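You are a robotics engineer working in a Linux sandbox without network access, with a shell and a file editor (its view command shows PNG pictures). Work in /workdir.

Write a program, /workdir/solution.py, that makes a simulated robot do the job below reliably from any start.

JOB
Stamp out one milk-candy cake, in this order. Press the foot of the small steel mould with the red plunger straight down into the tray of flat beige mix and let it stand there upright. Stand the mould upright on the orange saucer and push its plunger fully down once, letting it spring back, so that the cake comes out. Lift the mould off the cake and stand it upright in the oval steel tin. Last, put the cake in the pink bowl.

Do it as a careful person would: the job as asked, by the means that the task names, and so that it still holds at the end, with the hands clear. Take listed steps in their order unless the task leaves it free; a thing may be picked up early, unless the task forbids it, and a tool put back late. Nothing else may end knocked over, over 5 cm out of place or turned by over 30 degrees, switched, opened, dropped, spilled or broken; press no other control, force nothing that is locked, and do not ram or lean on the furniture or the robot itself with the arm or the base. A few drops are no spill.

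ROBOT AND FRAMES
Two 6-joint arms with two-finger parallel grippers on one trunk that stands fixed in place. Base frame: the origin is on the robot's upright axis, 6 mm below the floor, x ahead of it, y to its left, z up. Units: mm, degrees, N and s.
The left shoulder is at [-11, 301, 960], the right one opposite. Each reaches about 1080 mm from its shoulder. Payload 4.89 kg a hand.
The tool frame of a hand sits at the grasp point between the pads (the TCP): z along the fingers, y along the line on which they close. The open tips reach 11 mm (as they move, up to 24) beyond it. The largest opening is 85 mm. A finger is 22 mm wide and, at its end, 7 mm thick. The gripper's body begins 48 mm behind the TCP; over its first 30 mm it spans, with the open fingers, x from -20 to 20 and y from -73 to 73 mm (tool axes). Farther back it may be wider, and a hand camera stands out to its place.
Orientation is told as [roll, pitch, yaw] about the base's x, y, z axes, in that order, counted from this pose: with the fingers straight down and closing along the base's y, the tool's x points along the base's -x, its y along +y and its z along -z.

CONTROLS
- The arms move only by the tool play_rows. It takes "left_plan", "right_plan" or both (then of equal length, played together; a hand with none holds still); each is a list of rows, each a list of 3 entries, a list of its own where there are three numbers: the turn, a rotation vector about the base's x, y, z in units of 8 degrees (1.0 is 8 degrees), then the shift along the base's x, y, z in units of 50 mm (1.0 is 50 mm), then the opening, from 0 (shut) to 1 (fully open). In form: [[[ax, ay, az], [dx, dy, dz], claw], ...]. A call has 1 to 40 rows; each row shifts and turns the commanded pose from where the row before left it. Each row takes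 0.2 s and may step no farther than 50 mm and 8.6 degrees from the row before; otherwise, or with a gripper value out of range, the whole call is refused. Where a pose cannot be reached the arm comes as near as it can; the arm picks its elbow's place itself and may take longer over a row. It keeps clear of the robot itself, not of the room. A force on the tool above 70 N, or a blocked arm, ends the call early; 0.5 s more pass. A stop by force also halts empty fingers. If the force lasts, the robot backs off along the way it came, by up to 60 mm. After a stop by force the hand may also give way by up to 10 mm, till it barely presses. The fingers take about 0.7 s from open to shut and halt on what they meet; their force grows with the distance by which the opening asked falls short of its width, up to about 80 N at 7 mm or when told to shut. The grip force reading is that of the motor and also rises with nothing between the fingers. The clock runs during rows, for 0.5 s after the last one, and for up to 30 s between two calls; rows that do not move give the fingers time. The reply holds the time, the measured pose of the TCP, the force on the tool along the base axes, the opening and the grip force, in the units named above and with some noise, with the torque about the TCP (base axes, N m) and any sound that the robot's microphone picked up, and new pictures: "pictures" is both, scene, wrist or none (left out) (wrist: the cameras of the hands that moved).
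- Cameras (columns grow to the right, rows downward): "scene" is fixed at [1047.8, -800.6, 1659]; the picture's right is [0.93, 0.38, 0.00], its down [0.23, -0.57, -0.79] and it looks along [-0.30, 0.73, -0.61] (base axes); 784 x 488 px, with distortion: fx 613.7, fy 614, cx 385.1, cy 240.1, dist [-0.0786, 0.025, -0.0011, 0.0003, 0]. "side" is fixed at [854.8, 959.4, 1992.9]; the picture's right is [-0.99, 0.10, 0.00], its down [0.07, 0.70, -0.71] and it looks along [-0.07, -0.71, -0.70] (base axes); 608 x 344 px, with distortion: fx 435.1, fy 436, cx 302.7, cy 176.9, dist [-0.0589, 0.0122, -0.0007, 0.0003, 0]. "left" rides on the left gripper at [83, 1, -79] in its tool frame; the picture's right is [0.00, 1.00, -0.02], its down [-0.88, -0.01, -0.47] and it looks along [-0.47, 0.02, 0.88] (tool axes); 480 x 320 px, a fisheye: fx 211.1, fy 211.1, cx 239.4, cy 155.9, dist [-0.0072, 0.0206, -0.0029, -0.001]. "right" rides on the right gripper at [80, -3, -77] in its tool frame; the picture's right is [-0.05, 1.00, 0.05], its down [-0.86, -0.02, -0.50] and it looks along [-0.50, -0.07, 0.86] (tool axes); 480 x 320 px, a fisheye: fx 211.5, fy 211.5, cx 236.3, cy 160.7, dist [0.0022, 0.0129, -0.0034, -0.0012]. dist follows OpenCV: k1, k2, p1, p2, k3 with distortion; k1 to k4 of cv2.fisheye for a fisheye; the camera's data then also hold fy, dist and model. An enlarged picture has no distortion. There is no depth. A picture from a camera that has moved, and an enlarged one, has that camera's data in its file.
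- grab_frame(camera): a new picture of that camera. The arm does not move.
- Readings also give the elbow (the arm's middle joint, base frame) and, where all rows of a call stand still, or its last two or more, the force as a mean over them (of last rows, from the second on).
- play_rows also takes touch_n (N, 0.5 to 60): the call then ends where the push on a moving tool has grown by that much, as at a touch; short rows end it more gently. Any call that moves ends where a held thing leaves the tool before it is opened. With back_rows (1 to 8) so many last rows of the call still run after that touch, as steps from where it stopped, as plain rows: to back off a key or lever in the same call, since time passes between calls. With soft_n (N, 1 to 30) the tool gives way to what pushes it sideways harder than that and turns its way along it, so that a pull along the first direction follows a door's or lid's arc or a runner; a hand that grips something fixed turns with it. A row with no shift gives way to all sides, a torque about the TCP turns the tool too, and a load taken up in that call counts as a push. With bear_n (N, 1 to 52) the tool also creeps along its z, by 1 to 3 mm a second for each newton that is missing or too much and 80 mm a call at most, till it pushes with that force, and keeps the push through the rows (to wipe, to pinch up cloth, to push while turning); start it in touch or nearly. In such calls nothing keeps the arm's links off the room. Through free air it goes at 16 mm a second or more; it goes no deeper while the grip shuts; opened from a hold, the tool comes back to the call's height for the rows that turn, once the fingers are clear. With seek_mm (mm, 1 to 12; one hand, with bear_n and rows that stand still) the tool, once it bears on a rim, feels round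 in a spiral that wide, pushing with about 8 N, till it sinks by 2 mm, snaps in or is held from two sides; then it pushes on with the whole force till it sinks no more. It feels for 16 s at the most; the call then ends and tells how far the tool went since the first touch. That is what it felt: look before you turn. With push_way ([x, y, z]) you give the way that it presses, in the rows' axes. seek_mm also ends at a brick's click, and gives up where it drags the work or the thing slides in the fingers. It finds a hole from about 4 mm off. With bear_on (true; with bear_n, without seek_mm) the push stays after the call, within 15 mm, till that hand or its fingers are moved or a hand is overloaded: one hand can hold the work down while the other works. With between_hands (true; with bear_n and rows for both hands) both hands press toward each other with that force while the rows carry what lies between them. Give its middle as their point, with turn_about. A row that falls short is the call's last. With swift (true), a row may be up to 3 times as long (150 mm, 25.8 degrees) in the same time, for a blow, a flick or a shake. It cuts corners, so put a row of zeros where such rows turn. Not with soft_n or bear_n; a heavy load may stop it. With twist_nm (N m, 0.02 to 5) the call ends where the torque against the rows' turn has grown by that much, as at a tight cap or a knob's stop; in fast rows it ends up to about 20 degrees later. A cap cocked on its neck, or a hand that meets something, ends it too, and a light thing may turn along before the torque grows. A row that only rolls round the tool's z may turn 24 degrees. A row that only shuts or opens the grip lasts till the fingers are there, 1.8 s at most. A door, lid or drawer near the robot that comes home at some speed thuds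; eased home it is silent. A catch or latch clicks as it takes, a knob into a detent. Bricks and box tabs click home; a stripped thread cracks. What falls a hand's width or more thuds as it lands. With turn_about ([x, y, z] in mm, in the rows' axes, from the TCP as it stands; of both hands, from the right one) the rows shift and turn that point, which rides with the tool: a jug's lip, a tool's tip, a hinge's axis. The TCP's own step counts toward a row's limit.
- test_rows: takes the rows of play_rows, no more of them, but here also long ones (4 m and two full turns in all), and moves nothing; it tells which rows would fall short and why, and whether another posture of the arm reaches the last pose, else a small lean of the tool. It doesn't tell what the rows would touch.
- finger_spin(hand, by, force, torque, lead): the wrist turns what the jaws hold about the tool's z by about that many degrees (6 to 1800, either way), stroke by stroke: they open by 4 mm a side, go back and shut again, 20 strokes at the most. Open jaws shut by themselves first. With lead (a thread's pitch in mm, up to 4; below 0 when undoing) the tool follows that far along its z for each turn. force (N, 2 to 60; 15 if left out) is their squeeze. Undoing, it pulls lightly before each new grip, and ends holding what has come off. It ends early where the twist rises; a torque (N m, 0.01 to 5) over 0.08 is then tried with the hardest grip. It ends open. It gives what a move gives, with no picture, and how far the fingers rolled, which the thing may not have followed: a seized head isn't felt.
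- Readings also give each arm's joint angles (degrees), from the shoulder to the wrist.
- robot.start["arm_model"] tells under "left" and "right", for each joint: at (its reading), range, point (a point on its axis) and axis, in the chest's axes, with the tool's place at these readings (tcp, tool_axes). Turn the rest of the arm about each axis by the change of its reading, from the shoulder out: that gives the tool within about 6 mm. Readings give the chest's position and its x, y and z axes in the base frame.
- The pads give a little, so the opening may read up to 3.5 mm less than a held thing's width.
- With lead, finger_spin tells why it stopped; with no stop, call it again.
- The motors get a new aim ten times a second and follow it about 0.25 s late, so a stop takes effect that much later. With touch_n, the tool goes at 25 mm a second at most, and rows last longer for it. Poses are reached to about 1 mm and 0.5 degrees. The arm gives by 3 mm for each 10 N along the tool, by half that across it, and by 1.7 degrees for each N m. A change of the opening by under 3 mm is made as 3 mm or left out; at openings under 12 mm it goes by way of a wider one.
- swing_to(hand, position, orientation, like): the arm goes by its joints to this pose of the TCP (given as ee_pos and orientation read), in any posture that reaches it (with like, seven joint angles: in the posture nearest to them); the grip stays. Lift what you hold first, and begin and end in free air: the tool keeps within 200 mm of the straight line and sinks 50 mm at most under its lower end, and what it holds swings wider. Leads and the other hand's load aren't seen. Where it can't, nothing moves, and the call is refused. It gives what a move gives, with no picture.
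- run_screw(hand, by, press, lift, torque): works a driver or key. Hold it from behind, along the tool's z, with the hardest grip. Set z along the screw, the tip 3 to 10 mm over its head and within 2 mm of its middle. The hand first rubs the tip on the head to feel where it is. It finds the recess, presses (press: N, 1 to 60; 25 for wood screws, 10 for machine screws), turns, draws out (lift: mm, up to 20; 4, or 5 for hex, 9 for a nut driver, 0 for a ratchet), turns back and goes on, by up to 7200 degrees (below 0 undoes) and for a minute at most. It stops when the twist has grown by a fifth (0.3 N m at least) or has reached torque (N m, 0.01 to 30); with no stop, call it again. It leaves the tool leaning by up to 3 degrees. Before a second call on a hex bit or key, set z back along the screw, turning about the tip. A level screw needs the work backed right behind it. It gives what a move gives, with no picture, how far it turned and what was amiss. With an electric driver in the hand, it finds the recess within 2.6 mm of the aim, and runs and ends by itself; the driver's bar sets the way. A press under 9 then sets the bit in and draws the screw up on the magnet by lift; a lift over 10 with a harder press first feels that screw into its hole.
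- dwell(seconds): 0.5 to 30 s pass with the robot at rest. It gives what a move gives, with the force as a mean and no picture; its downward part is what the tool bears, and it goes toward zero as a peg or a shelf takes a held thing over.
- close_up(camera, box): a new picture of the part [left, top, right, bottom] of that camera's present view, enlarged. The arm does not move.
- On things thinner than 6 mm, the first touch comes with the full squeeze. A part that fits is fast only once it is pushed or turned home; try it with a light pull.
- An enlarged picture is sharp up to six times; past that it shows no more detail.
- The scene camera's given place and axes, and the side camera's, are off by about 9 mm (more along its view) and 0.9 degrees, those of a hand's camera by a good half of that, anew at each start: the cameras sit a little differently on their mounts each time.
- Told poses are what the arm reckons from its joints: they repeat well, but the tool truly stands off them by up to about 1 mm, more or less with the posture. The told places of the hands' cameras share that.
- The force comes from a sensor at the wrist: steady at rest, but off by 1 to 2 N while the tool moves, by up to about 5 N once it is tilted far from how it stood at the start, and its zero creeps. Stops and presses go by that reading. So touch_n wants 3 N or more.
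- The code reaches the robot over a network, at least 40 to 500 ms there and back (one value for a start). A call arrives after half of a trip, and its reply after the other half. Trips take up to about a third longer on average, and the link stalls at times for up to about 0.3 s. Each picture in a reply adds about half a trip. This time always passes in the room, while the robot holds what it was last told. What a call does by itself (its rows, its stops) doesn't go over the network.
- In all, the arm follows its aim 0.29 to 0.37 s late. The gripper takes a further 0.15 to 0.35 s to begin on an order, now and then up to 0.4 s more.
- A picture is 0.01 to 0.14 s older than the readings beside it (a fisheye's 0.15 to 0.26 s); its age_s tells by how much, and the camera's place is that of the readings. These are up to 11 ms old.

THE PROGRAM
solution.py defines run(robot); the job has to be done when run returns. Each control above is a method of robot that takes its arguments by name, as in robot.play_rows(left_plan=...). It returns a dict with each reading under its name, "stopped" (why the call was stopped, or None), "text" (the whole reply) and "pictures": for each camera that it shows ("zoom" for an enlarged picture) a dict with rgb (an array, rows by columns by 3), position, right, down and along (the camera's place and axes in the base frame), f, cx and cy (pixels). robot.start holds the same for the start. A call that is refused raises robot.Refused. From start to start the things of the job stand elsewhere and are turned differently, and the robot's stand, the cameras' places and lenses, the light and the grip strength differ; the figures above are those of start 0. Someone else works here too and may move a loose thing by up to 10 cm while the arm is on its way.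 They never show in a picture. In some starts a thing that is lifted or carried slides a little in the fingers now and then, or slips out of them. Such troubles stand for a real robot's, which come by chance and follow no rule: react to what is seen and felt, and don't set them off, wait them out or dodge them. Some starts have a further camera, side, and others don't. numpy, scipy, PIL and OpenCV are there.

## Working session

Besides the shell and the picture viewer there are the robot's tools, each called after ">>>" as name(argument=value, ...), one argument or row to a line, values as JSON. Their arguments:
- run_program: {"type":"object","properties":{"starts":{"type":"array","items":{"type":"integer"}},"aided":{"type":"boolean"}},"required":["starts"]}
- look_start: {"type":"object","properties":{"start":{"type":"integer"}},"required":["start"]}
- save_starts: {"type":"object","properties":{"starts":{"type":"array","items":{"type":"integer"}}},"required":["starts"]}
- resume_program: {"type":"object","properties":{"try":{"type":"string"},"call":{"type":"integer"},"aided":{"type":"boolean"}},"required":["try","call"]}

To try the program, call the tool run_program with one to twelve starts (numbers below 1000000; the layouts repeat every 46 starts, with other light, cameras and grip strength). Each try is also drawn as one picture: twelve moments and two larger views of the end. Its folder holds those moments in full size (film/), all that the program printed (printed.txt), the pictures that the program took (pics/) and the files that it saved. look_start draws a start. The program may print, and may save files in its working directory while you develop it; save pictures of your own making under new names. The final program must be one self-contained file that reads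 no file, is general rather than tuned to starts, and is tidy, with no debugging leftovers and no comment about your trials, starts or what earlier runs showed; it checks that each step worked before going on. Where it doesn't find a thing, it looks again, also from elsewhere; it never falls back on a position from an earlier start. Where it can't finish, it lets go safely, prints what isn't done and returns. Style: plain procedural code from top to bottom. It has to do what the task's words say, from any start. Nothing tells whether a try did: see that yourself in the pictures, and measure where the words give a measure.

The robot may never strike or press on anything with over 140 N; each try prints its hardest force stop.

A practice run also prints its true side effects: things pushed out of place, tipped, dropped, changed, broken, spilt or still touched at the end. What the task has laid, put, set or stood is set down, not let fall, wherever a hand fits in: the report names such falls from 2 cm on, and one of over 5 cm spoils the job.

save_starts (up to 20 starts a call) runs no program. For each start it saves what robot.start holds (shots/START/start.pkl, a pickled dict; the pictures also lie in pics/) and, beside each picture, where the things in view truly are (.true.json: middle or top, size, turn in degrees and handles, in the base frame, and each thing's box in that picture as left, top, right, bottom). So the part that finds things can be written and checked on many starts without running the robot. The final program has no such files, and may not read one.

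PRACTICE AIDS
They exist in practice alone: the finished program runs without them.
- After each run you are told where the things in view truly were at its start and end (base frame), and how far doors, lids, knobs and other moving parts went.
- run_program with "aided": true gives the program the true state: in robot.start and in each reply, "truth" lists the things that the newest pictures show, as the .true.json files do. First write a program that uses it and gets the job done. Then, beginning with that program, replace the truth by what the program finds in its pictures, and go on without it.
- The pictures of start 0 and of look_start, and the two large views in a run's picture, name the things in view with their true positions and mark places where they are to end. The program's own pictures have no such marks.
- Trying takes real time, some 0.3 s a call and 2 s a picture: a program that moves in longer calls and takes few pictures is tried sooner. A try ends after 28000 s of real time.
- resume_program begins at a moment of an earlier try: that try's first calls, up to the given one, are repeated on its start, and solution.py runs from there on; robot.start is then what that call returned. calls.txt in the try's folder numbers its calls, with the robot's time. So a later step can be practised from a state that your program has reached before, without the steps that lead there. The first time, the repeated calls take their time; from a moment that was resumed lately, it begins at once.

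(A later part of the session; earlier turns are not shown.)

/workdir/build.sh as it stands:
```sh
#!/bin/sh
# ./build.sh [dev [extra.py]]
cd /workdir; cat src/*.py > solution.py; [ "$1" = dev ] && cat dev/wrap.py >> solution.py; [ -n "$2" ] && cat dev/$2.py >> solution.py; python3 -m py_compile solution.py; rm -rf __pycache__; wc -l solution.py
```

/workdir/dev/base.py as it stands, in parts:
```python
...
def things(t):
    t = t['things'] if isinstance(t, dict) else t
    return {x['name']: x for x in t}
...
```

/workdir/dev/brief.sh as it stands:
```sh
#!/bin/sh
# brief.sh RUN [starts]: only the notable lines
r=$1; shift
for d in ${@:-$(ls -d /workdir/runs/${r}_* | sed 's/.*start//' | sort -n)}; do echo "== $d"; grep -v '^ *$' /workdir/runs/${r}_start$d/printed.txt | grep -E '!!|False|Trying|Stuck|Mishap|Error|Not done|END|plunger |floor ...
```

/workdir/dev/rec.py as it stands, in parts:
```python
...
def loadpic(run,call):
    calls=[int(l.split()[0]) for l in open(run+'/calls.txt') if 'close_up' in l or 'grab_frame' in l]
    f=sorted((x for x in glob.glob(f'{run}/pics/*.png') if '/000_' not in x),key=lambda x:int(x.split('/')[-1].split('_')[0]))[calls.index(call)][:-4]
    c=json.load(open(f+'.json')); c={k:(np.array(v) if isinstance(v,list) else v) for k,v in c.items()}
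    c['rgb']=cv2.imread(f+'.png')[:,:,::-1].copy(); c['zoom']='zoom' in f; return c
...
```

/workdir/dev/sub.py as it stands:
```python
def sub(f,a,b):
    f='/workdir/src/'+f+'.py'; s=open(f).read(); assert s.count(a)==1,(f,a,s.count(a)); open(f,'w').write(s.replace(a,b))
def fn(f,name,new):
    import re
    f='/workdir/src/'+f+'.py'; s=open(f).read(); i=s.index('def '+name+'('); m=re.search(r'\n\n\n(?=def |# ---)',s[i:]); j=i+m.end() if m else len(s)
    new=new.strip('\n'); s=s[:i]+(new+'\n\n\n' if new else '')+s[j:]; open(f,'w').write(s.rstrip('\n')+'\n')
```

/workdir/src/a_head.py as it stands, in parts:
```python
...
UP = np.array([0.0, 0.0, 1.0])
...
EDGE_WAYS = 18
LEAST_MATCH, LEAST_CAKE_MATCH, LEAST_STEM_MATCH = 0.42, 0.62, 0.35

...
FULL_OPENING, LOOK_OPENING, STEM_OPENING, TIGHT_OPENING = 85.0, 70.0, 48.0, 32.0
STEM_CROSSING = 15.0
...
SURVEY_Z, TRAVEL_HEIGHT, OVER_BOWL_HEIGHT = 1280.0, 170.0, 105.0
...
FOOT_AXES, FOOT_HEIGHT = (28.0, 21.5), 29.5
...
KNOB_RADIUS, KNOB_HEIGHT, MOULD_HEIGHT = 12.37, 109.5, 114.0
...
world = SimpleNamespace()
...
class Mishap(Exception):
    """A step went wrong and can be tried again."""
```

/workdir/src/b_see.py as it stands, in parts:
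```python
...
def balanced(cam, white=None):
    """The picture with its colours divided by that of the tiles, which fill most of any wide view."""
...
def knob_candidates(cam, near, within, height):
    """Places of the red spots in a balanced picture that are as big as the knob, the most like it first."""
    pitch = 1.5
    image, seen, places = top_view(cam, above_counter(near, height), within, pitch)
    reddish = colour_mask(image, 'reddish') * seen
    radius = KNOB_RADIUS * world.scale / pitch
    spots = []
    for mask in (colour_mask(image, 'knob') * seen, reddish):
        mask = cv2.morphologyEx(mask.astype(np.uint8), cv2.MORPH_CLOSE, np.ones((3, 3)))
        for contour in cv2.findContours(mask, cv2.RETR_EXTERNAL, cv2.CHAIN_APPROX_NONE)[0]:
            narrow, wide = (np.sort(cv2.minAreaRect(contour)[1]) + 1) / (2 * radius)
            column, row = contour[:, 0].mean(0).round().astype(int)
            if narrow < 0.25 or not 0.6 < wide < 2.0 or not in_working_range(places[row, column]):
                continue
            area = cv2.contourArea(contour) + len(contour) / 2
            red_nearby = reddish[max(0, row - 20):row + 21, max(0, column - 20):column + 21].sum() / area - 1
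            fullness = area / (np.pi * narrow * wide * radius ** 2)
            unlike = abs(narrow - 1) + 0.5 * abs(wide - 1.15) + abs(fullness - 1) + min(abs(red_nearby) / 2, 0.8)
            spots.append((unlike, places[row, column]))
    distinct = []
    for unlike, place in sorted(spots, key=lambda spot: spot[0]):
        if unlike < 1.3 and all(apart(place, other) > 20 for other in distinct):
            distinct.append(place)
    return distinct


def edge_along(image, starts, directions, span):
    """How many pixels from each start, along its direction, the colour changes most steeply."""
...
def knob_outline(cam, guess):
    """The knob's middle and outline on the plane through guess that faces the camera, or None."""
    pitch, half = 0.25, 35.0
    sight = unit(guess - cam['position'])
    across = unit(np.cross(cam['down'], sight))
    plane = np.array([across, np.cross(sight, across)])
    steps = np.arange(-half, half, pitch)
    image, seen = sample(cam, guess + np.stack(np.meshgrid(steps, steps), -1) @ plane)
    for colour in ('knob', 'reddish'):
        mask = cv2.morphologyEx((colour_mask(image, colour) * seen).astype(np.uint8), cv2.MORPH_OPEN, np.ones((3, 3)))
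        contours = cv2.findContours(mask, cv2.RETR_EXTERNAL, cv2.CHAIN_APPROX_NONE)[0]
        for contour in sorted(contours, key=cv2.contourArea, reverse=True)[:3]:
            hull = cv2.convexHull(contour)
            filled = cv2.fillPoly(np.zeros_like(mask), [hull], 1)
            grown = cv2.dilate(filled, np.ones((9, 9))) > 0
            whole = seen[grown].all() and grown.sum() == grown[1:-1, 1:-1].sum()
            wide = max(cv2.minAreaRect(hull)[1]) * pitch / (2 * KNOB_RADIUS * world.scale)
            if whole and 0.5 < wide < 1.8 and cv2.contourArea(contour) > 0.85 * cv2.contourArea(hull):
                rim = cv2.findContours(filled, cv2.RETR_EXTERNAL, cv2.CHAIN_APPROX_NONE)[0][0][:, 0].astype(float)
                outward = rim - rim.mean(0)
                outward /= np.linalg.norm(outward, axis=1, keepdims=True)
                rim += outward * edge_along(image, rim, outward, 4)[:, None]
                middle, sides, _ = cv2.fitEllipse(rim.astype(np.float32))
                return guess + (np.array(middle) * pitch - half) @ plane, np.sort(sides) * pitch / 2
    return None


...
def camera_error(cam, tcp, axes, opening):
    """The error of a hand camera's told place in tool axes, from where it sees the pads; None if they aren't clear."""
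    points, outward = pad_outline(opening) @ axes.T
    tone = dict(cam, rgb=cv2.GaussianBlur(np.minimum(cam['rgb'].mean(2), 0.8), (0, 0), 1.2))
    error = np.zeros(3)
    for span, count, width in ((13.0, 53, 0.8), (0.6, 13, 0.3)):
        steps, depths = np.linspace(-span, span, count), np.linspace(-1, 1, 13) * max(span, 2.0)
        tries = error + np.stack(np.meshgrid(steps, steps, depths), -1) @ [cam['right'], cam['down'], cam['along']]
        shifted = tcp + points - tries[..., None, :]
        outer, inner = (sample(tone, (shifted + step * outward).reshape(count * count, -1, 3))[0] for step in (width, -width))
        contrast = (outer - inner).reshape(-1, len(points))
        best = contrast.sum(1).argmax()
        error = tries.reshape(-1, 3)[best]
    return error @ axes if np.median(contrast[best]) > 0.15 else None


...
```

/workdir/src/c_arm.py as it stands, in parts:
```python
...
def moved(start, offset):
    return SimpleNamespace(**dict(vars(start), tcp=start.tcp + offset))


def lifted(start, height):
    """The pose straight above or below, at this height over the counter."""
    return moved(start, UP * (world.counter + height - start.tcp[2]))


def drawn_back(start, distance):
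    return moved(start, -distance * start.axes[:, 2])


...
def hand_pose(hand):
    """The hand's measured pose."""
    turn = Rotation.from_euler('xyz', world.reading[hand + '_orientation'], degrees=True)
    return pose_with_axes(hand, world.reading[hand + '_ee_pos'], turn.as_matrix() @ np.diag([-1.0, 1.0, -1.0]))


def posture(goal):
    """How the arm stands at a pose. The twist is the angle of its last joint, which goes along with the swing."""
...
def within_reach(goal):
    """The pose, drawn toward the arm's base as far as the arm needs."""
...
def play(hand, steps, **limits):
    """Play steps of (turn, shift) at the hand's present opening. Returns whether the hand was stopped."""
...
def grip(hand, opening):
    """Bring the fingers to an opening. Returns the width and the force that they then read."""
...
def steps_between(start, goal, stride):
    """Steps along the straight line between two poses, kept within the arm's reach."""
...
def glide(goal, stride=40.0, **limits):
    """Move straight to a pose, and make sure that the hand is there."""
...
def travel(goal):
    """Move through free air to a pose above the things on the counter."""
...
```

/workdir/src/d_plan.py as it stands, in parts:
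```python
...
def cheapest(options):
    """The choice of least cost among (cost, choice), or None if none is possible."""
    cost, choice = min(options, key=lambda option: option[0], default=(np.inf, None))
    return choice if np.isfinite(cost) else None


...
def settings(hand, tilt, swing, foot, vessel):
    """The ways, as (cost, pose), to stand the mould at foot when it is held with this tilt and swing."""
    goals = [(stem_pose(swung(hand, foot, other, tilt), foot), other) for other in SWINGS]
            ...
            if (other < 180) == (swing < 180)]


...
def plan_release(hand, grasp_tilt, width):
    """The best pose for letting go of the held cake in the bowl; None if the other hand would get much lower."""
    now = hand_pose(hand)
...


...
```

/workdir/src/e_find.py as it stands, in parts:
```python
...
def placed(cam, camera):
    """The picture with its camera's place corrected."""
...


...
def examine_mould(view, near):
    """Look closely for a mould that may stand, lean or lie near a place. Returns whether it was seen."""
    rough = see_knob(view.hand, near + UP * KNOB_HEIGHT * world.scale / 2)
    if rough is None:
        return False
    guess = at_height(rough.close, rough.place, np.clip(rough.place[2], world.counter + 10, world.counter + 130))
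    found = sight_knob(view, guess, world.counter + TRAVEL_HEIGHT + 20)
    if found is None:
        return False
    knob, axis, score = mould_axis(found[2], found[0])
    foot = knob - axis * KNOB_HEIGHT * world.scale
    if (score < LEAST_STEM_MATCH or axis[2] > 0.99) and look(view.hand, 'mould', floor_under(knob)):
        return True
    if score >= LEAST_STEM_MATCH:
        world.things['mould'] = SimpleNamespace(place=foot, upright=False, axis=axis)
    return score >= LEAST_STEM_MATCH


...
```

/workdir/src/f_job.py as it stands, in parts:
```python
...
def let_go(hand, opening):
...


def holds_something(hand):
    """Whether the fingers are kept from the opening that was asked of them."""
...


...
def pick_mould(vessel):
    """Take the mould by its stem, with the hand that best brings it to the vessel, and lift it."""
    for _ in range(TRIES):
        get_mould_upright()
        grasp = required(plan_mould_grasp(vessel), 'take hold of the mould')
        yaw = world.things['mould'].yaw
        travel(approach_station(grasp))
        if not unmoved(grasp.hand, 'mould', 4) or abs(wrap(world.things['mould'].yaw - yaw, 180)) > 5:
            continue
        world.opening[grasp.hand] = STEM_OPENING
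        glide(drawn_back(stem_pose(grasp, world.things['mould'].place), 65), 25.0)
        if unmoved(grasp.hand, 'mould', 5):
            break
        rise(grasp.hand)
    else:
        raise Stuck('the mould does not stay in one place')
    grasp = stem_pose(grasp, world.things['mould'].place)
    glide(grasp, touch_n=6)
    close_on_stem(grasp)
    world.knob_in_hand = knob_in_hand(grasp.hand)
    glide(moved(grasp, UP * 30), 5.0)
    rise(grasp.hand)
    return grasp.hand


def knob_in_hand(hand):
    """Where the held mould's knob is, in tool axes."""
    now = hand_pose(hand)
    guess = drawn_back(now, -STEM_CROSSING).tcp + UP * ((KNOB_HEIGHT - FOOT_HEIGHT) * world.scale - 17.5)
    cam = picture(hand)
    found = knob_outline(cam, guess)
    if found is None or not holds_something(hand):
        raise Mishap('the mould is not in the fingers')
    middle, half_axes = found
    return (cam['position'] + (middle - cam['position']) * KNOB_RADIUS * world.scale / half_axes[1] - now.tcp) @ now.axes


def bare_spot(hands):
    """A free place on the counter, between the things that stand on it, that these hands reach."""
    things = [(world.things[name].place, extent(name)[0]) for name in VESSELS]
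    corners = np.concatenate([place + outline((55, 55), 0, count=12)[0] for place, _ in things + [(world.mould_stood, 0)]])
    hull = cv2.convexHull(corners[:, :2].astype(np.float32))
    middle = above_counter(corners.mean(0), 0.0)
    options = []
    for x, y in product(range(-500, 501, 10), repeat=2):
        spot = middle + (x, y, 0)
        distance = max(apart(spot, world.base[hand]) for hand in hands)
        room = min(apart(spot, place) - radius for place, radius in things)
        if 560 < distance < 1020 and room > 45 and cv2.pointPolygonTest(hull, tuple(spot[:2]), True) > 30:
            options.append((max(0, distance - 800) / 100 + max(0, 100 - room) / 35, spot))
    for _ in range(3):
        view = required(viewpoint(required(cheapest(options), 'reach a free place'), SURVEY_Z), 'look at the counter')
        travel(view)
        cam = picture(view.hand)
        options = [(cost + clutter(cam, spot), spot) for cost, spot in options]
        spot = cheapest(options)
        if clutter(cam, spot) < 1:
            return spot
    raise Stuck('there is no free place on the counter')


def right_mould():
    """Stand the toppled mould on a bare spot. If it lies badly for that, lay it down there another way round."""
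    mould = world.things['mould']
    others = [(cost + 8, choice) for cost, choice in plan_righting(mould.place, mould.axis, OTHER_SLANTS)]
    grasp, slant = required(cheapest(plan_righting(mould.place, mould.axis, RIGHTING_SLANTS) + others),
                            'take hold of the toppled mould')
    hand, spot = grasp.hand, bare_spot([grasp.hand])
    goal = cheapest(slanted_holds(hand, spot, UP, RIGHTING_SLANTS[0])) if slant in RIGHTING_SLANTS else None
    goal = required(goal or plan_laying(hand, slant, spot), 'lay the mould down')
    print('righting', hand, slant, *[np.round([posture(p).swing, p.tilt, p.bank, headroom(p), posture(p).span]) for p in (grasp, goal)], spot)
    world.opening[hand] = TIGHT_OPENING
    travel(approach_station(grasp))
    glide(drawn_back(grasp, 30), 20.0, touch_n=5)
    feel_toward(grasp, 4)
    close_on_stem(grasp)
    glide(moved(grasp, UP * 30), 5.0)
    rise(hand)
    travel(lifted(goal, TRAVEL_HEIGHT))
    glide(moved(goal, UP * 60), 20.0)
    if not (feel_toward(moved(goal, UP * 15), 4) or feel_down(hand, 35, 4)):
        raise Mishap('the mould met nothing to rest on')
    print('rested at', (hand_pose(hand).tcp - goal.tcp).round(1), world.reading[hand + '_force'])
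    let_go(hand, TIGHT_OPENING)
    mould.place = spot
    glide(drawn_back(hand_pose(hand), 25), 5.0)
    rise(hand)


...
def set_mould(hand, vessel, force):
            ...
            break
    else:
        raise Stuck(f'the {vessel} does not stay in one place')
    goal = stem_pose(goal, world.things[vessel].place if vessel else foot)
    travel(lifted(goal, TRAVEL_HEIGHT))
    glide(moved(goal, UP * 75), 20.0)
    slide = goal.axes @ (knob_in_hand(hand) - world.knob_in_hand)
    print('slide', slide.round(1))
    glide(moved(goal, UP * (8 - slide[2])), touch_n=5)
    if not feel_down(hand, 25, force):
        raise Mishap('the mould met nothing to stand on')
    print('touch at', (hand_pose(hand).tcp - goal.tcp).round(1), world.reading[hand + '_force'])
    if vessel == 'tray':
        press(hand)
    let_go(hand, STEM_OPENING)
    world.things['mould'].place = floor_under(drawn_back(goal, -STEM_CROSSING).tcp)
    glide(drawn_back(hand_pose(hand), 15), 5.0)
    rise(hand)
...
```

```bash
cd /workdir && cat > /tmp/e.py <<'E'
exec(open('/workdir/dev/sub.py').read())
sub('a_head',"LEAST_STEM_MATCH = 0.42, 0.62, 0.35","LEAST_MOULD_MATCH = 0.42, 0.62, 0.22")
s=open('/workdir/src/e_find.py').read().replace('LEAST_STEM_MATCH','LEAST_MOULD_MATCH'); open('/workdir/src/e_find.py','w').write(s)
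sub('b_see',"""            filled = cv2.fillPoly(np.zeros_like(mask), [hull], 1)
            grown = cv2.dilate(filled, np.ones((9, 9))) > 0
            whole = seen[grown].all() and grown.sum() == grown[1:-1, 1:-1].sum()
            wide = max(cv2.minAreaRect(hull)[1]) * pitch / (2 * KNOB_RADIUS * world.scale)
            if whole and 0.5 < wide < 1.8 and cv2.contourArea(contour) > 0.85 * cv2.contourArea(hull):
                rim = cv2.findContours(filled, cv2.RETR_EXTERNAL, cv2.CHAIN_APPROX_NONE)[0][0][:, 0].astype(float)
                outward = rim - rim.mean(0)
                outward /= np.linalg.norm(outward, axis=1, keepdims=True)
                rim += outward * edge_along(image, rim, outward, 4)[:, None]
                middle, sides, _ = cv2.fitEllipse(rim.astype(np.float32))
""","""            filled = cv2.fillPoly(np.zeros_like(mask), [hull], 1)
            rim = cv2.findContours(filled, cv2.RETR_EXTERNAL, cv2.CHAIN_APPROX_NONE)[0][0][:, 0]
            uncut = well_in_view[rim[:, 1], rim[:, 0]]
            whole = uncut.mean() > 0.58 and 4 < rim.min() and rim.max() < len(steps) - 5
            wide = max(cv2.minAreaRect(hull)[1]) * pitch / (2 * KNOB_RADIUS * world.scale)
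            if whole and 0.5 < wide < 1.8 and cv2.contourArea(contour) > 0.85 * cv2.contourArea(hull):
                outward = rim - rim.mean(0)
                outward /= np.linalg.norm(outward, axis=1, keepdims=True)
                rim = rim + outward * edge_along(image, rim, outward, 4)[:, None]
                middle, sides, _ = cv2.fitEllipse(rim[uncut].astype(np.float32))
""")
sub('b_see',"    for colour in ('knob', 'reddish'):\n","    well_in_view = cv2.erode(seen.astype(np.uint8), np.ones((11, 11))) > 0\n    for colour in ('knob', 'reddish'):\n")
sub('b_see',"if unlike < 1.3 and","if unlike < 1.7 and")
sub('b_see',"np.linspace(-1, 1, 13) * max(span, 2.0)","np.linspace(-1, 1, 19) * max(1.5 * span, 2.0)")
fn('f_job','knob_in_hand','''
def knob_in_hand(hand):
    """Where the held mould's knob is, in tool axes."""
    if not holds_something(hand):
        raise Mishap('the mould is not in the fingers')
    now, cam = hand_pose(hand), picture(hand)
    knob = drawn_back(now, -STEM_CROSSING).tcp + UP * ((KNOB_HEIGHT - FOOT_HEIGHT) * world.scale - 17.5)
    found = knob_outline(cam, knob)
    if found:
        middle, half_axes = found
        knob = cam['position'] + (middle - cam['position']) * KNOB_RADIUS * world.scale / half_axes[1]
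    return (knob - now.tcp) @ now.axes
''')
sub('f_job',"""    glide(moved(goal, UP * (8 - slide[2])), touch_n=5)
""","""    goal = moved(goal, -slide)
    glide(moved(goal, UP * 45), 10.0)
    glide(moved(goal, UP * 8), touch_n=5)
""")
E
python3 /tmp/e.py; cat > /tmp/a.py <<'E'
exec(open('/workdir/dev/rec.py').read())
world.scale=.896
c=balanced(loadpic('/workdir/runs/015_start30',45)); world.reading={'left_ee_pos':[890.3,-125.6,866.8],'left_orientation':[-0.1,44.7,-168.9],'left_gripper_width':16,'left_gripper_force':50}
world.opening={'left':0}; world.camera_error={'left':np.array([-4.2,-4.7,14.4])}
for cut in (320,310,300,290,280,270):
    picture=lambda h: placed(dict(c,rgb=c['rgb'][:cut]),h); print(cut,knob_in_hand('left'))
E
python3 /tmp/a.py; ./build.sh dev drop
```

```text
320 [ 40.2   0.3 -25.7]
310 [ 40.4   0.3 -26.1]
300 [ 40.5   0.2 -26.2]
290 [ 40.5   0.3 -26.1]
280 [ 39.9   0.3 -25.2]
270 [ 38.1  -0.1 -23.5]
1556 solution.py
```

>>> run_program(
  starts=[20,22,26,27,28,29],
  aided=true,
)

```text
start 20: the program ran to its end; ended at 616 s after 318 calls; force stops 0; side effects: none; picture: runs/016_start20/film.png
truly, at the start (base frame, mm): polvoron mould middle [819.0, -109.0, 985.0], turned -97.0 degrees; polvoron mix top [793.0, 60.0, 958.0], turned 170.0 degrees; saucer middle [870.0, 423.0, 948.0], turned -109.0 degrees; mould plunger middle [819.0, -109.0, 1050.0], slid to -0.0 (shut 0.0, open 13.0); oval flan tin middle [812.0, -345.0, 958.0], turned -54.0 degrees; melamine bowl middle [970.0, 33.0, 969.0], turned -167.0 degrees
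truly, at the end (base frame, mm): polvoron mould middle [814.0, -346.0, 989.0], turned -110.0 degrees; polvoron mix top [795.0, 62.0, 958.0], turned 171.0 degrees; saucer middle [870.0, 423.0, 948.0], turned -109.0 degrees; mould plunger middle [814.0, -346.0, 1054.0], slid to -0.0 (shut 0.0, open 13.0); oval flan tin middle [812.0, -345.0, 958.0], turned -54.0 degrees; melamine bowl middle [1057.0, 13.0, 969.0], turned -167.0 degrees
truly, parts that move: mould plunger slides from 0 (shut) to 13 (open) mm: -0 at the start, -0 to 12.8 on the way, -0 at the end; bowl cabinet left drawer slides from 0 (shut) to 351 (open) mm: 0 at the start, 0 to 0 on the way, 0 at the end; bowl cabinet right drawer slides from 0 (shut) to 351 (open) mm: 0 at the start, 0 to 0 on the way, 0 at the end; ice crusher lid turns from 0 (shut) to 110 (open) degrees: -0 at the start, -0 to -0 on the way, -0 at the end; ice crusher crank turns from 0 (shut) to 360 (open) degrees: 0 at the start, 0 to 0 on the way, 0 at the end; baking cabinet right drawer slides from 0 (shut) to 351 (open) mm: 58.4 at the start, 58.4 to 58.4 on the way, 58.4 at the end; sealer time dial turns from 0 (shut) to 240 (open) degrees: 0 at the start, 0 to 0 on the way, 0 at the end; baking cabinet left drawer slides from 0 (shut) to 351 (open) mm: 40.2 at the start, 40.2 to 40.2 on the way, 40.2 at the end

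start 22: the program ran to its end; ended at 514 s after 281 calls; force stops 0; side effects: none; picture: runs/016_start22/film.png
truly, at the start (base frame, mm): polvoron mould middle [1035.0, 187.0, 890.0], turned 46.0 degrees; polvoron mix top [751.0, 473.0, 865.0], turned -145.0 degrees; saucer middle [458.0, 656.0, 858.0], turned -143.0 degrees; mould plunger middle [1035.0, 187.0, 949.0], slid to -0.0 (shut 0.0, open 12.0); oval flan tin middle [842.0, 262.0, 866.0], turned 4.0 degrees; melamine bowl middle [857.0, 592.0, 876.0], turned -140.0 degrees; lined paper pouch middle [564.0, 810.0, 849.0], its own corners [[481.0, 784.0, 849.0], [557.0, 723.0, 849.0], [647.0, 836.0, 849.0], [572.0, 896.0, 849.0]], 100% lying open; saucer middle [741.0, 683.0, 858.0], turned -129.0 degrees; sealer time dial middle [545.0, 927.0, 885.0], turned to 0.0 degrees (shut 0.0, open 240.0); tray of polvoron mix middle [751.0, 473.0, 863.0], turned -145.0 degrees
truly, at the end (base frame, mm): polvoron mould middle [841.0, 263.0, 894.0], turned 114.0 degrees; polvoron mix top [751.0, 473.0, 865.0], turned -145.0 degrees; saucer middle [458.0, 655.0, 858.0], turned -143.0 degrees; mould plunger middle [841.0, 263.0, 952.0], slid to -0.0 (shut 0.0, open 12.0); oval flan tin middle [842.0, 262.0, 866.0], turned 4.0 degrees; melamine bowl middle [857.0, 592.0, 876.0], turned -140.0 degrees
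truly, parts that move: mould plunger slides from 0 (shut) to 12 (open) mm: -0 at the start, -0 to 11.6 on the way, -0 at the end; sealer time dial turns from 0 (shut) to 240 (open) degrees: 0 at the start, 0 to 0 on the way, 0 at the end; bowl cabinet right drawer slides from 0 (shut) to 316 (open) mm: 51.6 at the start, 51.6 to 51.6 on the way, 51.6 at the end; ice crusher lid turns from 0 (shut) to 110 (open) degrees: -0 at the start, -0 to -0 on the way, -0 at the end; baking cabinet right drawer slides from 0 (shut) to 316 (open) mm: 0 at the start, 0 to 0 on the way, 0 at the end; bowl cabinet left drawer slides from 0 (shut) to 316 (open) mm: 0 at the start, 0 to 0 on the way, 0 at the end; ice crusher crank turns from 0 (shut) to 360 (open) degrees: 0 at the start, 0 to 0 on the way, 0 at the end; sealer arm turns from 0 (shut) to 50 (open) degrees: -0 at the start, -0 to -0 on the way, -0 at the end

start 26: the program ran to its end; ended at 238 s after 95 calls; force stops 0; side effects: polvoron mould tipped; polvoron mould on the floor; polvoron mould was dropped, not set down; picture: runs/016_start26/film.png
truly, at the start (base frame, mm): polvoron mould middle [687.0, -132.0, 946.0], turned -36.0 degrees; polvoron mix top [715.0, -13.0, 920.0], turned 173.0 degrees; saucer middle [743.0, 312.0, 912.0], turned 161.0 degrees; mould plunger middle [687.0, -132.0, 1009.0], slid to -0.0 (shut 0.0, open 12.0); oval flan tin middle [763.0, -371.0, 920.0], turned -134.0 degrees; melamine bowl middle [1069.0, 136.0, 931.0], turned -137.0 degrees; tray of polvoron mix middle [715.0, -13.0, 918.0], turned 173.0 degrees
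truly, at the end (base frame, mm): polvoron mould middle [594.0, -539.0, 21.0], turned 3.0 degrees; polvoron mix top [715.0, -13.0, 920.0], turned 173.0 degrees; saucer middle [743.0, 312.0, 912.0], turned 161.0 degrees; mould plunger middle [590.0, -477.0, 15.0], slid to -0.0 (shut 0.0, open 12.0); oval flan tin middle [763.0, -371.0, 920.0], turned -134.0 degrees; melamine bowl middle [1069.0, 136.0, 931.0], turned -137.0 degrees
truly, parts that move: mould plunger slides from 0 (shut) to 12 (open) mm: -0 at the start, -0 to -0 on the way, -0 at the end; bowl cabinet left drawer slides from 0 (shut) to 337 (open) mm: 53.9 at the start, 53.8 to 53.9 on the way, 53.8 at the end; ice crusher lid turns from 0 (shut) to 110 (open) degrees: -0 at the start, -0 to -0 on the way, -0 at the end; bowl cabinet right drawer slides from 0 (shut) to 337 (open) mm: 0 at the start, 0 to 0 on the way, 0 at the end

start 27: the program ran to its end; ended at 391 s after 235 calls; force stops 0; side effects: none; picture: runs/016_start27/film.png
truly, at the start (base frame, mm): polvoron mould middle [688.0, -365.0, 991.0], turned -60.0 degrees; polvoron mix top [894.0, -128.0, 964.0], turned -168.0 degrees; saucer middle [728.0, 128.0, 955.0], turned -79.0 degrees; mould plunger middle [688.0, -365.0, 1056.0], slid to -0.0 (shut 0.0, open 13.0); oval flan tin middle [749.0, -620.0, 965.0], turned 97.0 degrees; melamine bowl middle [1077.0, -176.0, 975.0], turned -173.0 degrees
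truly, at the end (base frame, mm): polvoron mould middle [752.0, -616.0, 995.0], turned -40.0 degrees; polvoron mix top [894.0, -128.0, 964.0], turned -168.0 degrees; saucer middle [728.0, 128.0, 955.0], turned -79.0 degrees; mould plunger middle [752.0, -616.0, 1060.0], slid to -0.0 (shut 0.0, open 13.0); oval flan tin middle [749.0, -620.0, 964.0], turned 97.0 degrees; melamine bowl middle [1077.0, -176.0, 975.0], turned -173.0 degrees
truly, parts that move: mould plunger slides from 0 (shut) to 13 (open) mm: -0 at the start, -0 to 12.8 on the way, -0 at the end; ice crusher lid turns from 0 (shut) to 110 (open) degrees: -0 at the start, -0 to -0 on the way, -0 at the end; ice crusher crank turns from 0 (shut) to 360 (open) degrees: 0 at the start, 0 to 0 on the way, 0 at the end; bowl cabinet left drawer slides from 0 (shut) to 350 (open) mm: 0 at the start, 0 to 0 on the way, 0 at the end; bowl cabinet right drawer slides from 0 (shut) to 350 (open) mm: 0 at the start, 0 to 0 on the way, 0 at the end; baking cabinet right drawer slides from 0 (shut) to 350 (open) mm: 0 at the start, 0 to 0 on the way, 0 at the end

start 28: the program ran to its end; ended at 453 s after 228 calls; force stops 0; side effects: polvoron mould tipped; polvoron mould on the floor; polvoron mould was dropped, not set down; picture: runs/016_start28/film.png
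truly, at the start (base frame, mm): polvoron mould middle [669.0, -420.0, 995.0], turned 119.0 degrees; polvoron mix top [779.0, 50.0, 968.0], turned -177.0 degrees; saucer middle [743.0, 380.0, 959.0], turned -115.0 degrees; mould plunger middle [669.0, -420.0, 1060.0], slid to -0.0 (shut 0.0, open 13.0); oval flan tin middle [860.0, -362.0, 968.0], turned 66.0 degrees; melamine bowl middle [947.0, 15.0, 979.0], turned 165.0 degrees; tray of polvoron mix middle [779.0, 50.0, 965.0], turned -177.0 degrees
truly, at the end (base frame, mm): polvoron mould middle [275.0, -98.0, 44.0], turned 90.0 degrees; polvoron mix top [781.0, 50.0, 968.0], turned -177.0 degrees; saucer middle [743.0, 380.0, 959.0], turned -115.0 degrees; mould plunger middle [218.0, -68.0, 59.0], slid to -0.0 (shut 0.0, open 13.0); oval flan tin middle [860.0, -362.0, 968.0], turned 66.0 degrees; melamine bowl middle [947.0, 15.0, 979.0], turned 165.0 degrees
truly, parts that move: mould plunger slides from 0 (shut) to 13 (open) mm: -0 at the start, -0 to 0.3 on the way, -0 at the end; bowl cabinet right drawer slides from 0 (shut) to 352 (open) mm: 27 at the start, 27 to 27 on the way, 27 at the end; bowl cabinet left drawer slides from 0 (shut) to 352 (open) mm: 0 at the start, 0 to 0 on the way, 0 at the end; baking cabinet right drawer slides from 0 (shut) to 352 (open) mm: 0 at the start, 0 to 0 on the way, 0 at the end; ice crusher lid turns from 0 (shut) to 110 (open) degrees: -0 at the start, -0 to -0 on the way, -0 at the end; ice crusher crank turns from 0 (shut) to 360 (open) degrees: 0 at the start, 0 to 0 on the way, 0 at the end

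start 29: the program ran to its end; ended at 427 s after 210 calls; force stops 0; side effects: polvoron mould tipped; polvoron mould on the floor; polvoron mould was dropped, not set down; picture: runs/016_start29/film.png
truly, at the start (base frame, mm): polvoron mould middle [667.0, -445.0, 963.0], turned 10.0 degrees; polvoron mix top [797.0, -24.0, 936.0], turned 173.0 degrees; saucer middle [766.0, 273.0, 927.0], turned -45.0 degrees; mould plunger middle [667.0, -445.0, 1026.0], slid to -0.0 (shut 0.0, open 13.0); oval flan tin middle [722.0, -224.0, 937.0], turned 168.0 degrees; melamine bowl middle [993.0, -57.0, 947.0], turned -165.0 degrees
truly, at the end (base frame, mm): polvoron mould middle [-102.0, -962.0, 21.0], turned -21.0 degrees; polvoron mix top [797.0, -24.0, 936.0], turned 173.0 degrees; saucer middle [821.0, 343.0, 927.0], turned -44.0 degrees; mould plunger middle [-80.0, -902.0, 14.0], slid to -0.0 (shut 0.0, open 13.0); oval flan tin middle [722.0, -224.0, 937.0], turned 168.0 degrees; melamine bowl middle [993.0, -57.0, 947.0], turned -165.0 degrees
truly, parts that move: mould plunger slides from 0 (shut) to 13 (open) mm: -0 at the start, -0 to -0 on the way, -0 at the end; bowl cabinet right drawer slides from 0 (shut) to 343 (open) mm: 0 at the start, 0 to 0 on the way, -0 at the end; ice crusher lid turns from 0 (shut) to 110 (open) degrees: -0 at the start, -0 to -0 on the way, -0 at the end; bowl cabinet left drawer slides from 0 (shut) to 343 (open) mm: 0 at the start, 0 to 0 on the way, 0 at the end; ice crusher crank turns from 0 (shut) to 360 (open) degrees: 0 at the start, 0 to 0 on the way, 0 at the end; baking cabinet right drawer slides from 0 (shut) to 343 (open) mm: 0 at the start, 0 to 0 on the way, 0 at the end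; sealer time dial turns from 0 (shut) to 240 (open) degrees: 0 at the start, 0 to 0 on the way, 0 at the end
```

```bash
cd /workdir && sh dev/brief.sh 016 | grep -v 'test drop'
```

```text
== 20
DROPPED at [ 804.3  -79.5 1109.7]
   64 axis n3 knob [ 929.9 -103.2   20.4] a [ 86.9 -49.5  -0.5] sc 0.41 | knob err [-1.8 -2.4  4.9] [1.8 1.4 4.3] ang 4.1 stem err [ 0.8 -0.1  0.3]
[64 t108] bare_spot
righting right 74 [324. -16.  22.   2. 791.] [325.  62.   0.  37. 531.] [ 783.7 -166.6  940.1]
rested at [-0.7 -0.1  6.8] [-1.3, 3.3, 3.5]
  !! mould moved [873. -71. 960.] -> [ 682. -158.  985.] tilt 0 calls 66..85
  !! bowl moved [970.  33. 969.] -> [1057.   13.  969.] tilt 0 calls 66..85
   96 axis n3 knob [ 681.8 -158.   111.1] a [ -2.8  -0.2 100. ] sc 0.42 | knob err [0.  0.2 2.3] [-0.2 -0.   1.9] ang 1.6 stem err [1.4 0.1 1.9]
DROPPED at [ 793.7   87.5 1109.4]
   155 axis n3 knob [866.6 202.7  13.1] a [ 14.1  93.3 -33. ] sc 0.45 | knob err [-0.7 -0.   1.4] [ 0.3 -0.1  1.5] ang 2.9 stem err [ 2.  -1.2 -0.7]
[155 t291] bare_spot
righting left 74 [ 81. -35.  -1.  19. 750.] [ 37.  62.   0.  37. 674.] [ 783.8 -126.9  940.1]
rested at [-1.   0.1  5.4] [0.2, 0.5, 3.2]
  !! mould moved [855. 144. 976.] -> [ 767. -127.  985.] tilt 0 calls 157..172
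   182 axis n3 knob [ 768.3 -126.5  110.1] a [  2.1   1.2 100. ] sc 0.44 | knob err [-0.1 -1.1  0.5] [1.3 0.5 0.8] ang 1.4 stem err [ 0.  -0.2  0.9]
plunger False [ 8.7 10.8 13.  13.8 14.  14.1] 13.0 [1.2, 1.2, 13.8]
[236 t438] bare_spot
floor [-0.1 -0.  -2.6] [-0.7, 0.2, 1.1]
release left 25.0 47.5 [-3.6  1.8 29.1]
release at [0.2 0.8 0.1] [-0.4, 0.9, 0.8] False
END calls 318 pics 123 t 616.3 scale 1.021 counter 940.1 {'right': array([ 0.6,  4.9, -2.6]), 'left': array([0.1, 0.6, 1.2])} cpu 31
== 22
DROPPED at [ 974.5  224.5 1020.8]
   61 axis n3 knob [1031.3   70.9   17.8] a [  9.4 -99.2  -8.5] sc 0.39 | knob err [-0.6 -1.2  8.1] [ 1.8 -0.2  8.4] ang 1.3 stem err [2.7 0.  7.5]
[61 t87] bare_spot
righting left 74 [289. -23.  44.   1. 804.] [ 49.  62.   0.  34. 377.] [618.8 608.2 851. ]
rested at [-0.1  0.2  8.7] [0.4, -0.2, 3.1]
  !! mould moved [1023.  129.  866.] -> [591. 548. 890.] tilt 0 calls 64..82
   92 axis n3 knob [589.  547.3  99.1] a [-4.1 -2.  99.9] sc 0.31 | knob err [0.3 0.6 2.5] [-2.  -0.7  2.2] ang 2.6 stem err [0.4 0.5 2.3]
DROPPED at [ 457.3  650.2 1021.3]
   149 axis n3 knob [551.5 678.5  29. ] a [92.2 38.6 -1.4] sc 0.55 | knob err [-0.1  0.8  4.2] [-0.7  1.2  4.1] ang 1.6 stem err [-1.1  1.9  5.5]
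[149 t255] bare_spot
righting left 74 [342. -17.   1.   2. 505.] [ 49.  62.   0.  34. 378.] [619.  606.7 851. ]
rested at [-0.   0.5  4.9] [0.7, -0.2, 2.9]
  !! mould moved [498. 654. 875.] -> [618. 603. 890.] tilt 0 calls 151..169
   179 axis n3 knob [619.1 604.   98.6] a [  0.9  -0.6 100. ] sc 0.38 | knob err [0.4 0.6 2.9] [1.1 1.  1.8] ang 0.6 stem err [0.5 1.4 1.8]
plunger False [ 7.5  9.6 11.3 13.2 14.  14.2 14.3] 11.7 [-2.6, -1.6, 15.4]
floor [ 0.3  0.1 -4. ] [-0.5, -1.2, 0.1]
release left 25.0 22.5 [3.3 2.3 2.3]
release at [ 1.1 -0.8  0.1] [-0.5, -0.2, 0.7] False
END calls 281 pics 113 t 514.0 scale 0.921 counter 851.0 {'left': array([-2. ,  1.7, -0.7])} cpu 27
== 26
DROPPED at [ 685.   -96.5 1070. ]
Not done: pressing the mould into the mix, standing it on the saucer, pushing its plunger, standing it in the tin, putting the cake in the bowl; the mould is not to be seen where and as it should be.
END calls 95 pics 39 t 238.2 scale 0.992 counter 899.8 {'right': array([-0.5, -2.5, -2.8]), 'left': array([-7.6,  0.4,  9.7])} cpu 10
== 27
DROPPED at [ 825.7 -183.2 1115.1]
   57 axis n3 knob [ 847.2 -180.4  129.3] a [ -1.7  -0.9 100. ] sc 0.36 | knob err [ 0.6  1.5 -0.5] [ 0.2  1.6 -1.3] ang 1.1 stem err [ 1.2  2.1 -1.2]
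DROPPED at [ 716.5  131.5 1115.3]
   115 axis n3 knob [729.2 136.1 116.1] a [  1.2  -1.2 100. ] sc 0.40 | knob err [ 0.8  1.6 -1.3] [ 2.2  2.1 -0.5] ang 0.9 stem err [ 1.4  2.8 -0.5]
plunger False [ 9.  11.1 12.5 13.3 13.4 13.6] 12.9 [-1.2, 1.0, 12.9]
floor [-0.   0.3 -2.2] [-1.1, 2.0, 0.3]
release right 50.0 45.0 [11.4  3.7 15.3]
release at [-0.5  0.  -0.2] [-1.1, 0.7, -0.2] False
END calls 235 pics 97 t 391.1 scale 1.015 counter 944.9 {'right': array([ 3.4, -1.2, -7.7]), 'left': array([-8.3,  2.8, 12.1])} cpu 23
== 28
DROPPED at [ 731.7  -91.2 1119.3]
   64 axis n3 knob [740.9 -95.9 112.2] a [ -1.4  -1.3 100. ] sc 0.39 | knob err [-1.   0.9  1.3] [-2.1  1.1  1.8] ang 1.1 stem err [-1.3  1.9  1.8]
Trying again, because stopped in row 7 (left hand): the held thing left the tool; the commanded pose is now the measured one
   120 axis n3 knob [939.5 124.   28. ] a [ 93.2  32.4 -16. ] sc 0.42 | knob err [-0.5  0.3  0.5] [-0.2  0.4  0.1] ang 2.2 stem err [-0.  -1.  -1.8]
[120 t188] bare_spot
righting left -115 [213. -16.   7.   9. 751.] [ 31. -19.  -2.  10. 728.] [759.6 223.5 949. ]
Trying again, because stopped in row 4 (left hand): the held thing left the tool; the commanded pose is now the measured one
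  !! mould moved [878. 104. 989.] -> [880. 109. 989.] tilt 103 calls 122..135
   145 axis n3 knob [940.9 129.4  26.1] a [ 92.8  31.4 -20.1] sc 0.38 | knob err [-0.5 -0.   1.5] [ 1.2 -0.1  1. ] ang 1.7 stem err [ 0.6  0.2 -0.7]
[145 t240] bare_spot
righting left -115 [212. -13.   7.  16. 760.] [ 85. -19. -12.   7. 767.] [ 749.6 -156.5  949. ]
rested at [-0.4 -0.1 -2.9] [0.8, 0.3, 1.7]
  !! mould moved [880. 109. 989.] -> [ 753. -145.  968.] tilt 96 calls 147..163
   174 axis n3 knob [ 719.8 -202.1   17.2] a [-49.2 -86.8  -6.7] sc 0.39 | knob err [-2.5  0.1  5.6] [-1.5 -0.1  4.7] ang 2.0 stem err [-0.8 -0.3  2.7]
[174 t300] bare_spot
righting right 74 [233. -20.   8.   7. 586.] [318.  62.   0.  37. 420.] [ 699.6 -416.5  949. ]
rested at [ 0.4 -0.3  8.7] [-0.5, 1.2, 0.9]
  !! mould moved [ 753. -145.  968.] -> [274. -99.  44.] tilt 77 calls 179..196
Not done: standing it on the saucer, pushing its plunger, standing it in the tin, putting the cake in the bowl; the mould is not to be seen where and as it should be.
END calls 228 pics 92 t 452.8 scale 1.028 counter 949.0 {'right': array([-6.8,  2.1, -3.6]), 'left': array([ 3.4,  1.8, -7.2])} cpu 23
== 29
DROPPED at [ 702.1 -296.  1089. ]
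   59 axis n3 knob [ 736.7 -487.3   15.6] a [-30.1 -95.3  -4.3] sc 0.35 | knob err [-2.1 -0.2  3. ] [-0.3  0.4  3.9] ang 5.3 stem err [ 3.9 -0.5  0.4]
[59 t79] bare_spot
righting right 74 [272. -18.   4.   5. 588.] [303.  62.   0.  36. 403.] [ 655.1 -385.   918.7]
rested at [0.6 0.  5.4] [-2.8, 0.4, 0.2]
  !! mould moved [ 752. -426.  937.] -> [ 652. -381.  963.] tilt 0 calls 61..76
   86 axis n3 knob [ 652.5 -379.   107.7] a [  0.4   2.5 100. ] sc 0.36 | knob err [-0.1  0.3  0.8] [ 0.5  2.  -0.1] ang 1.4 stem err [ 0.2  0.5 -0.1]
DROPPED at [ 763.5  152.5 1088. ]
   143 axis n3 knob [918.1 189.3  12.8] a [ 87.2  47.8 -10.3] sc 0.37 | knob err [-0.9 -0.7  1.2] [-0.  -0.7  1.1] ang 1.1 stem err [ 0.6 -1.7  1.3]
[143 t215] bare_spot
righting left 74 [ 31. -22. -21.   2. 783.] [337.  62.   0.  36. 720.] [ 656.8 -385.5  918.7]
rested at [-0.1  0.4 15.2] [-0.2, -1.2, 0.5]
  !! mould moved [862. 161. 937.] -> [-102. -962.   21.] tilt 96 calls 147..171
  !! saucer moved [766. 273. 927.] -> [821. 343. 927.] tilt 0 calls 147..171
Not done: standing it on the saucer, pushing its plunger, standing it in the tin, putting the cake in the bowl; the mould is not to be seen where and as it should be.
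END calls 210 pics 83 t 427.2 scale 0.992 counter 918.7 {'right': array([-0.1,  1.3, -5.6])} cpu 18
```

```bash
cd /workdir && grep -E '^(10[0-6]|12[3-9]|13[0-1]) ' runs/016_start28/moves.txt | sed 's/q\[[^]]*\]//' | cut -c1-150; echo; grep -E '^(7[5-9]|8[0-2]) ' runs/016_start20/moves.txt | sed 's/q\[[^]]*\]//' | cut -c1-150;  grep -E '^(16[0-6]) ' runs/016_start29/moves.txt | sed 's/q\[[^]]*\]//' | cut -c1-150
```

```text
100 t167.7 left n5 [721.5, 54.2, 1071.9] [0.4, 45.3, -180.0] F[-0.2, -2.0, -0.4] w48.3 gf0.1  None []
103 t171.8 left n4 [767.7, 53.7, 1026.9] [-0.4, 45.1, 179.5] F[0.4, -1.5, 0.4] w48.3 gf0.0  None []
104 t173.9 left n4 [767.6, 53.7, 1026.9] [-0.5, 45.1, 179.7] F[0.0, -1.6, 0.5] w19.2 gf34.7  None []
106 t176.3 left n8 [768.2, 53.7, 1056.1] [0.2, 44.8, -179.8] F[0.2, -1.5, -1.4] w19.2 gf34.8  None []
123 t201.9 left n39 [331.5, 600.9, 1279.6] [-0.2, -0.3, 58.2] F[0.5, -0.3, 0.1] w32.3 gf0.1  None []
124 t203.2 left n3 [329.5, 600.5, 1280.5] [0.2, 0.0, 58.2] F[0.3, -0.1, 0.2] w32.3 gf0.1  None []
125 t207.8 left n19 [851.8, 110.0, 1118.6] [-7.4, -15.8, 22.1] F[-0.1, -0.3, -0.1] w32.3 gf0.1  None []
126 t212.7 left n7 [880.6, 109.6, 1028.0] [-7.3, -15.3, 22.1] F[0.2, -0.3, 0.2] w32.3 gf0.0  None []
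127 t216.0 left n13 [889.3, 107.9, 999.1] [-7.4, -15.6, 22.5] F[0.4, -0.6, -0.2] w32.3 gf0.1  None []
128 t218.1 left n4 [889.4, 107.9, 998.9] [-7.4, -15.7, 22.5] F[0.2, -0.9, 0.4] w19.2 gf34.9  None []
129 t220.7 left n9 [889.4, 108.9, 1029.0] [-7.3, -15.6, 22.4] F[-0.2, -0.6, -1.3] w19.2 gf34.7  None []
130 t222.0 left n8 [889.3, 108.9, 1082.7] [-7.4, -15.7, 22.5] F[0.0, -0.4, -0.7] w0.0 gf25.6  stopped in row 4 (left hand): the held thing left the to
131 t224.1 left n4 [889.3, 108.9, 1082.8] [-7.4, -15.7, 22.5] F[-0.2, -0.5, -1.2] w32.0 gf0.1  None []

75 t152.9 right n10 [845.7, -85.2, 1110.0] [-22.4, -15.5, 156.5] F[-0.1, 2.0, -0.7] w19.2 gf55.6  None []
76 t156.6 right n14 [771.9, -163.6, 1110.5] [-1.1, 62.1, 163.0] F[-1.5, 2.3, 2.0] w19.2 gf55.6  None []
77 t158.4 right n5 [770.8, -162.6, 1056.1] [-0.1, 62.2, 163.9] F[-1.5, 2.5, 1.9] w19.2 gf55.4  None []
78 t162.9 right n18 [771.2, -163.0, 1011.1] [1.1, 61.9, 165.0] F[-1.4, 3.3, 2.8] w19.2 gf55.5  None []
79 t165.8 right n30 [770.3, -163.1, 1003.4] [0.9, 62.1, 164.8] F[-1.3, 3.3, 3.5] w19.2 gf55.6  stopped in row 10 (right hand): the force on the tool c
80 t167.9 right n4 [770.4, -163.1, 1003.3] [0.9, 62.1, 164.8] F[-1.5, 3.6, 2.5] w32.6 gf0.0  None []
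81 t170.1 right n7 [750.2, -156.2, 1014.6] [0.9, 62.1, 164.7] F[-1.2, 2.9, 1.9] w32.6 gf0.0  None []
82 t171.6 right n3 [749.2, -157.2, 1014.8] [0.9, 62.1, 164.7] F[-1.6, 3.3, 2.5] w32.6 gf0.1  None []
160 t273.0 left n3 [330.5, 599.5, 1280.4] [-0.2, 0.0, 58.2] F[0.2, -0.1, -0.9] w18.5 gf53.7  None []
161 t281.2 left n37 [651.7, -373.8, 1087.3] [-0.7, 62.1, 115.2] F[-0.4, -0.9, -0.9] w18.5 gf54.0  None []
162 t282.6 left n3 [651.9, -373.4, 1088.6] [0.2, 61.8, 116.0] F[-0.7, -1.1, -1.0] w18.5 gf53.3  None []
163 t284.4 left n5 [651.0, -373.3, 1034.2] [0.1, 61.8, 116.5] F[-0.3, -1.3, -0.3] w18.5 gf54.0  None []
164 t288.8 left n18 [651.0, -373.3, 989.8] [-0.2, 62.3, 115.8] F[-0.2, -1.1, -0.5] w18.5 gf53.2  None []
165 t290.4 left n30 [650.9, -373.2, 989.6] [-0.4, 62.5, 115.7] F[-0.2, -1.2, 0.5] w18.5 gf54.0  stopped in row 5 (left hand): the force on the tool ch
166 t292.4 left n4 [650.9, -373.2, 989.5] [-0.4, 62.5, 115.7] F[-0.1, -1.3, -0.4] w32.0 gf0.1  None []
```

```bash
cd /workdir && cat > /tmp/e.py <<'E'
exec(open('/workdir/dev/sub.py').read())
sub('f_job',"    let_go(hand, TIGHT_OPENING)\n    mould.place = spot\n    glide(drawn_back(hand_pose(hand), 25), 5.0)","    let_go(hand, FULL_OPENING)\n    mould.place = spot\n    glide(drawn_back(hand_pose(hand), 50), 5.0)")
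sub('f_job',"""        if 560 < distance < 1020 and room > 45 and cv2.pointPolygonTest(hull, tuple(spot[:2]), True) > 30:
            options.append((max(0, distance - 800) / 100 + max(0, 100 - room) / 35, spot))
""","""        inside = cv2.pointPolygonTest(hull, tuple(spot[:2]), True)
        if 560 < distance < 1020 and room > 45 and inside > 35:
            excesses = (distance - 800) / 100, (100 - room) / 35, (100 - inside) / 60
            options.append((np.maximum(excesses, 0).sum(), spot))
""")
E
python3 /tmp/e.py; cat > dev/drop.py <<'E'


# ================= drop test: the held thing is lost on the way
_set_mould, _lower_cake = set_mould, lower_cake
_rng = np.random.default_rng(int(_time.time() * 1000) % 100000)
_drops = {'tray': 0, 'saucer': 0, 'tin': 0, 'cake': 1}
_drops[['tray', 'saucer', 'tin'][_rng.integers(3)]] = 1
def set_mould(hand, vessel, force):
    if _drops.get(vessel):
        _drops[vessel] -= 1
        now = hand_pose(hand); foot = world.things[vessel].place
        if vessel == 'tray' or _rng.random() < 0.4:
            travel(lifted(cheapest(settings(hand, 45.0, posture(now).swing, foot, vessel)) or now, TRAVEL_HEIGHT))
        grip(hand, 23.0); grip(hand, 0.0)
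        print('DROPPED', vessel, hand_pose(hand).tcp, world.reading[hand + '_gripper_width'])
        raise Mishap('test drop')
    return _set_mould(hand, vessel, force)
def lower_cake(hand, width):
    if _drops['cake']:
        _drops['cake'] -= 1
        now = hand_pose(hand); goal = plan_release(hand, world.grasp.tilt, width) or now
        steps = steps_between(now, within_reach(lifted(goal, TRAVEL_HEIGHT)), 30.0)
        play(hand, steps[:_rng.integers(1, len(steps) + 1) if _rng.random() < 0.7 else 1])
        was = world.opening[hand]; grip(hand, width + 6); grip(hand, was)
        print('DROPPED cake', hand_pose(hand).tcp)
        raise Mishap('test drop')
    return _lower_cake(hand, width)
E
./build.sh dev drop
```

```text
1568 solution.py
```

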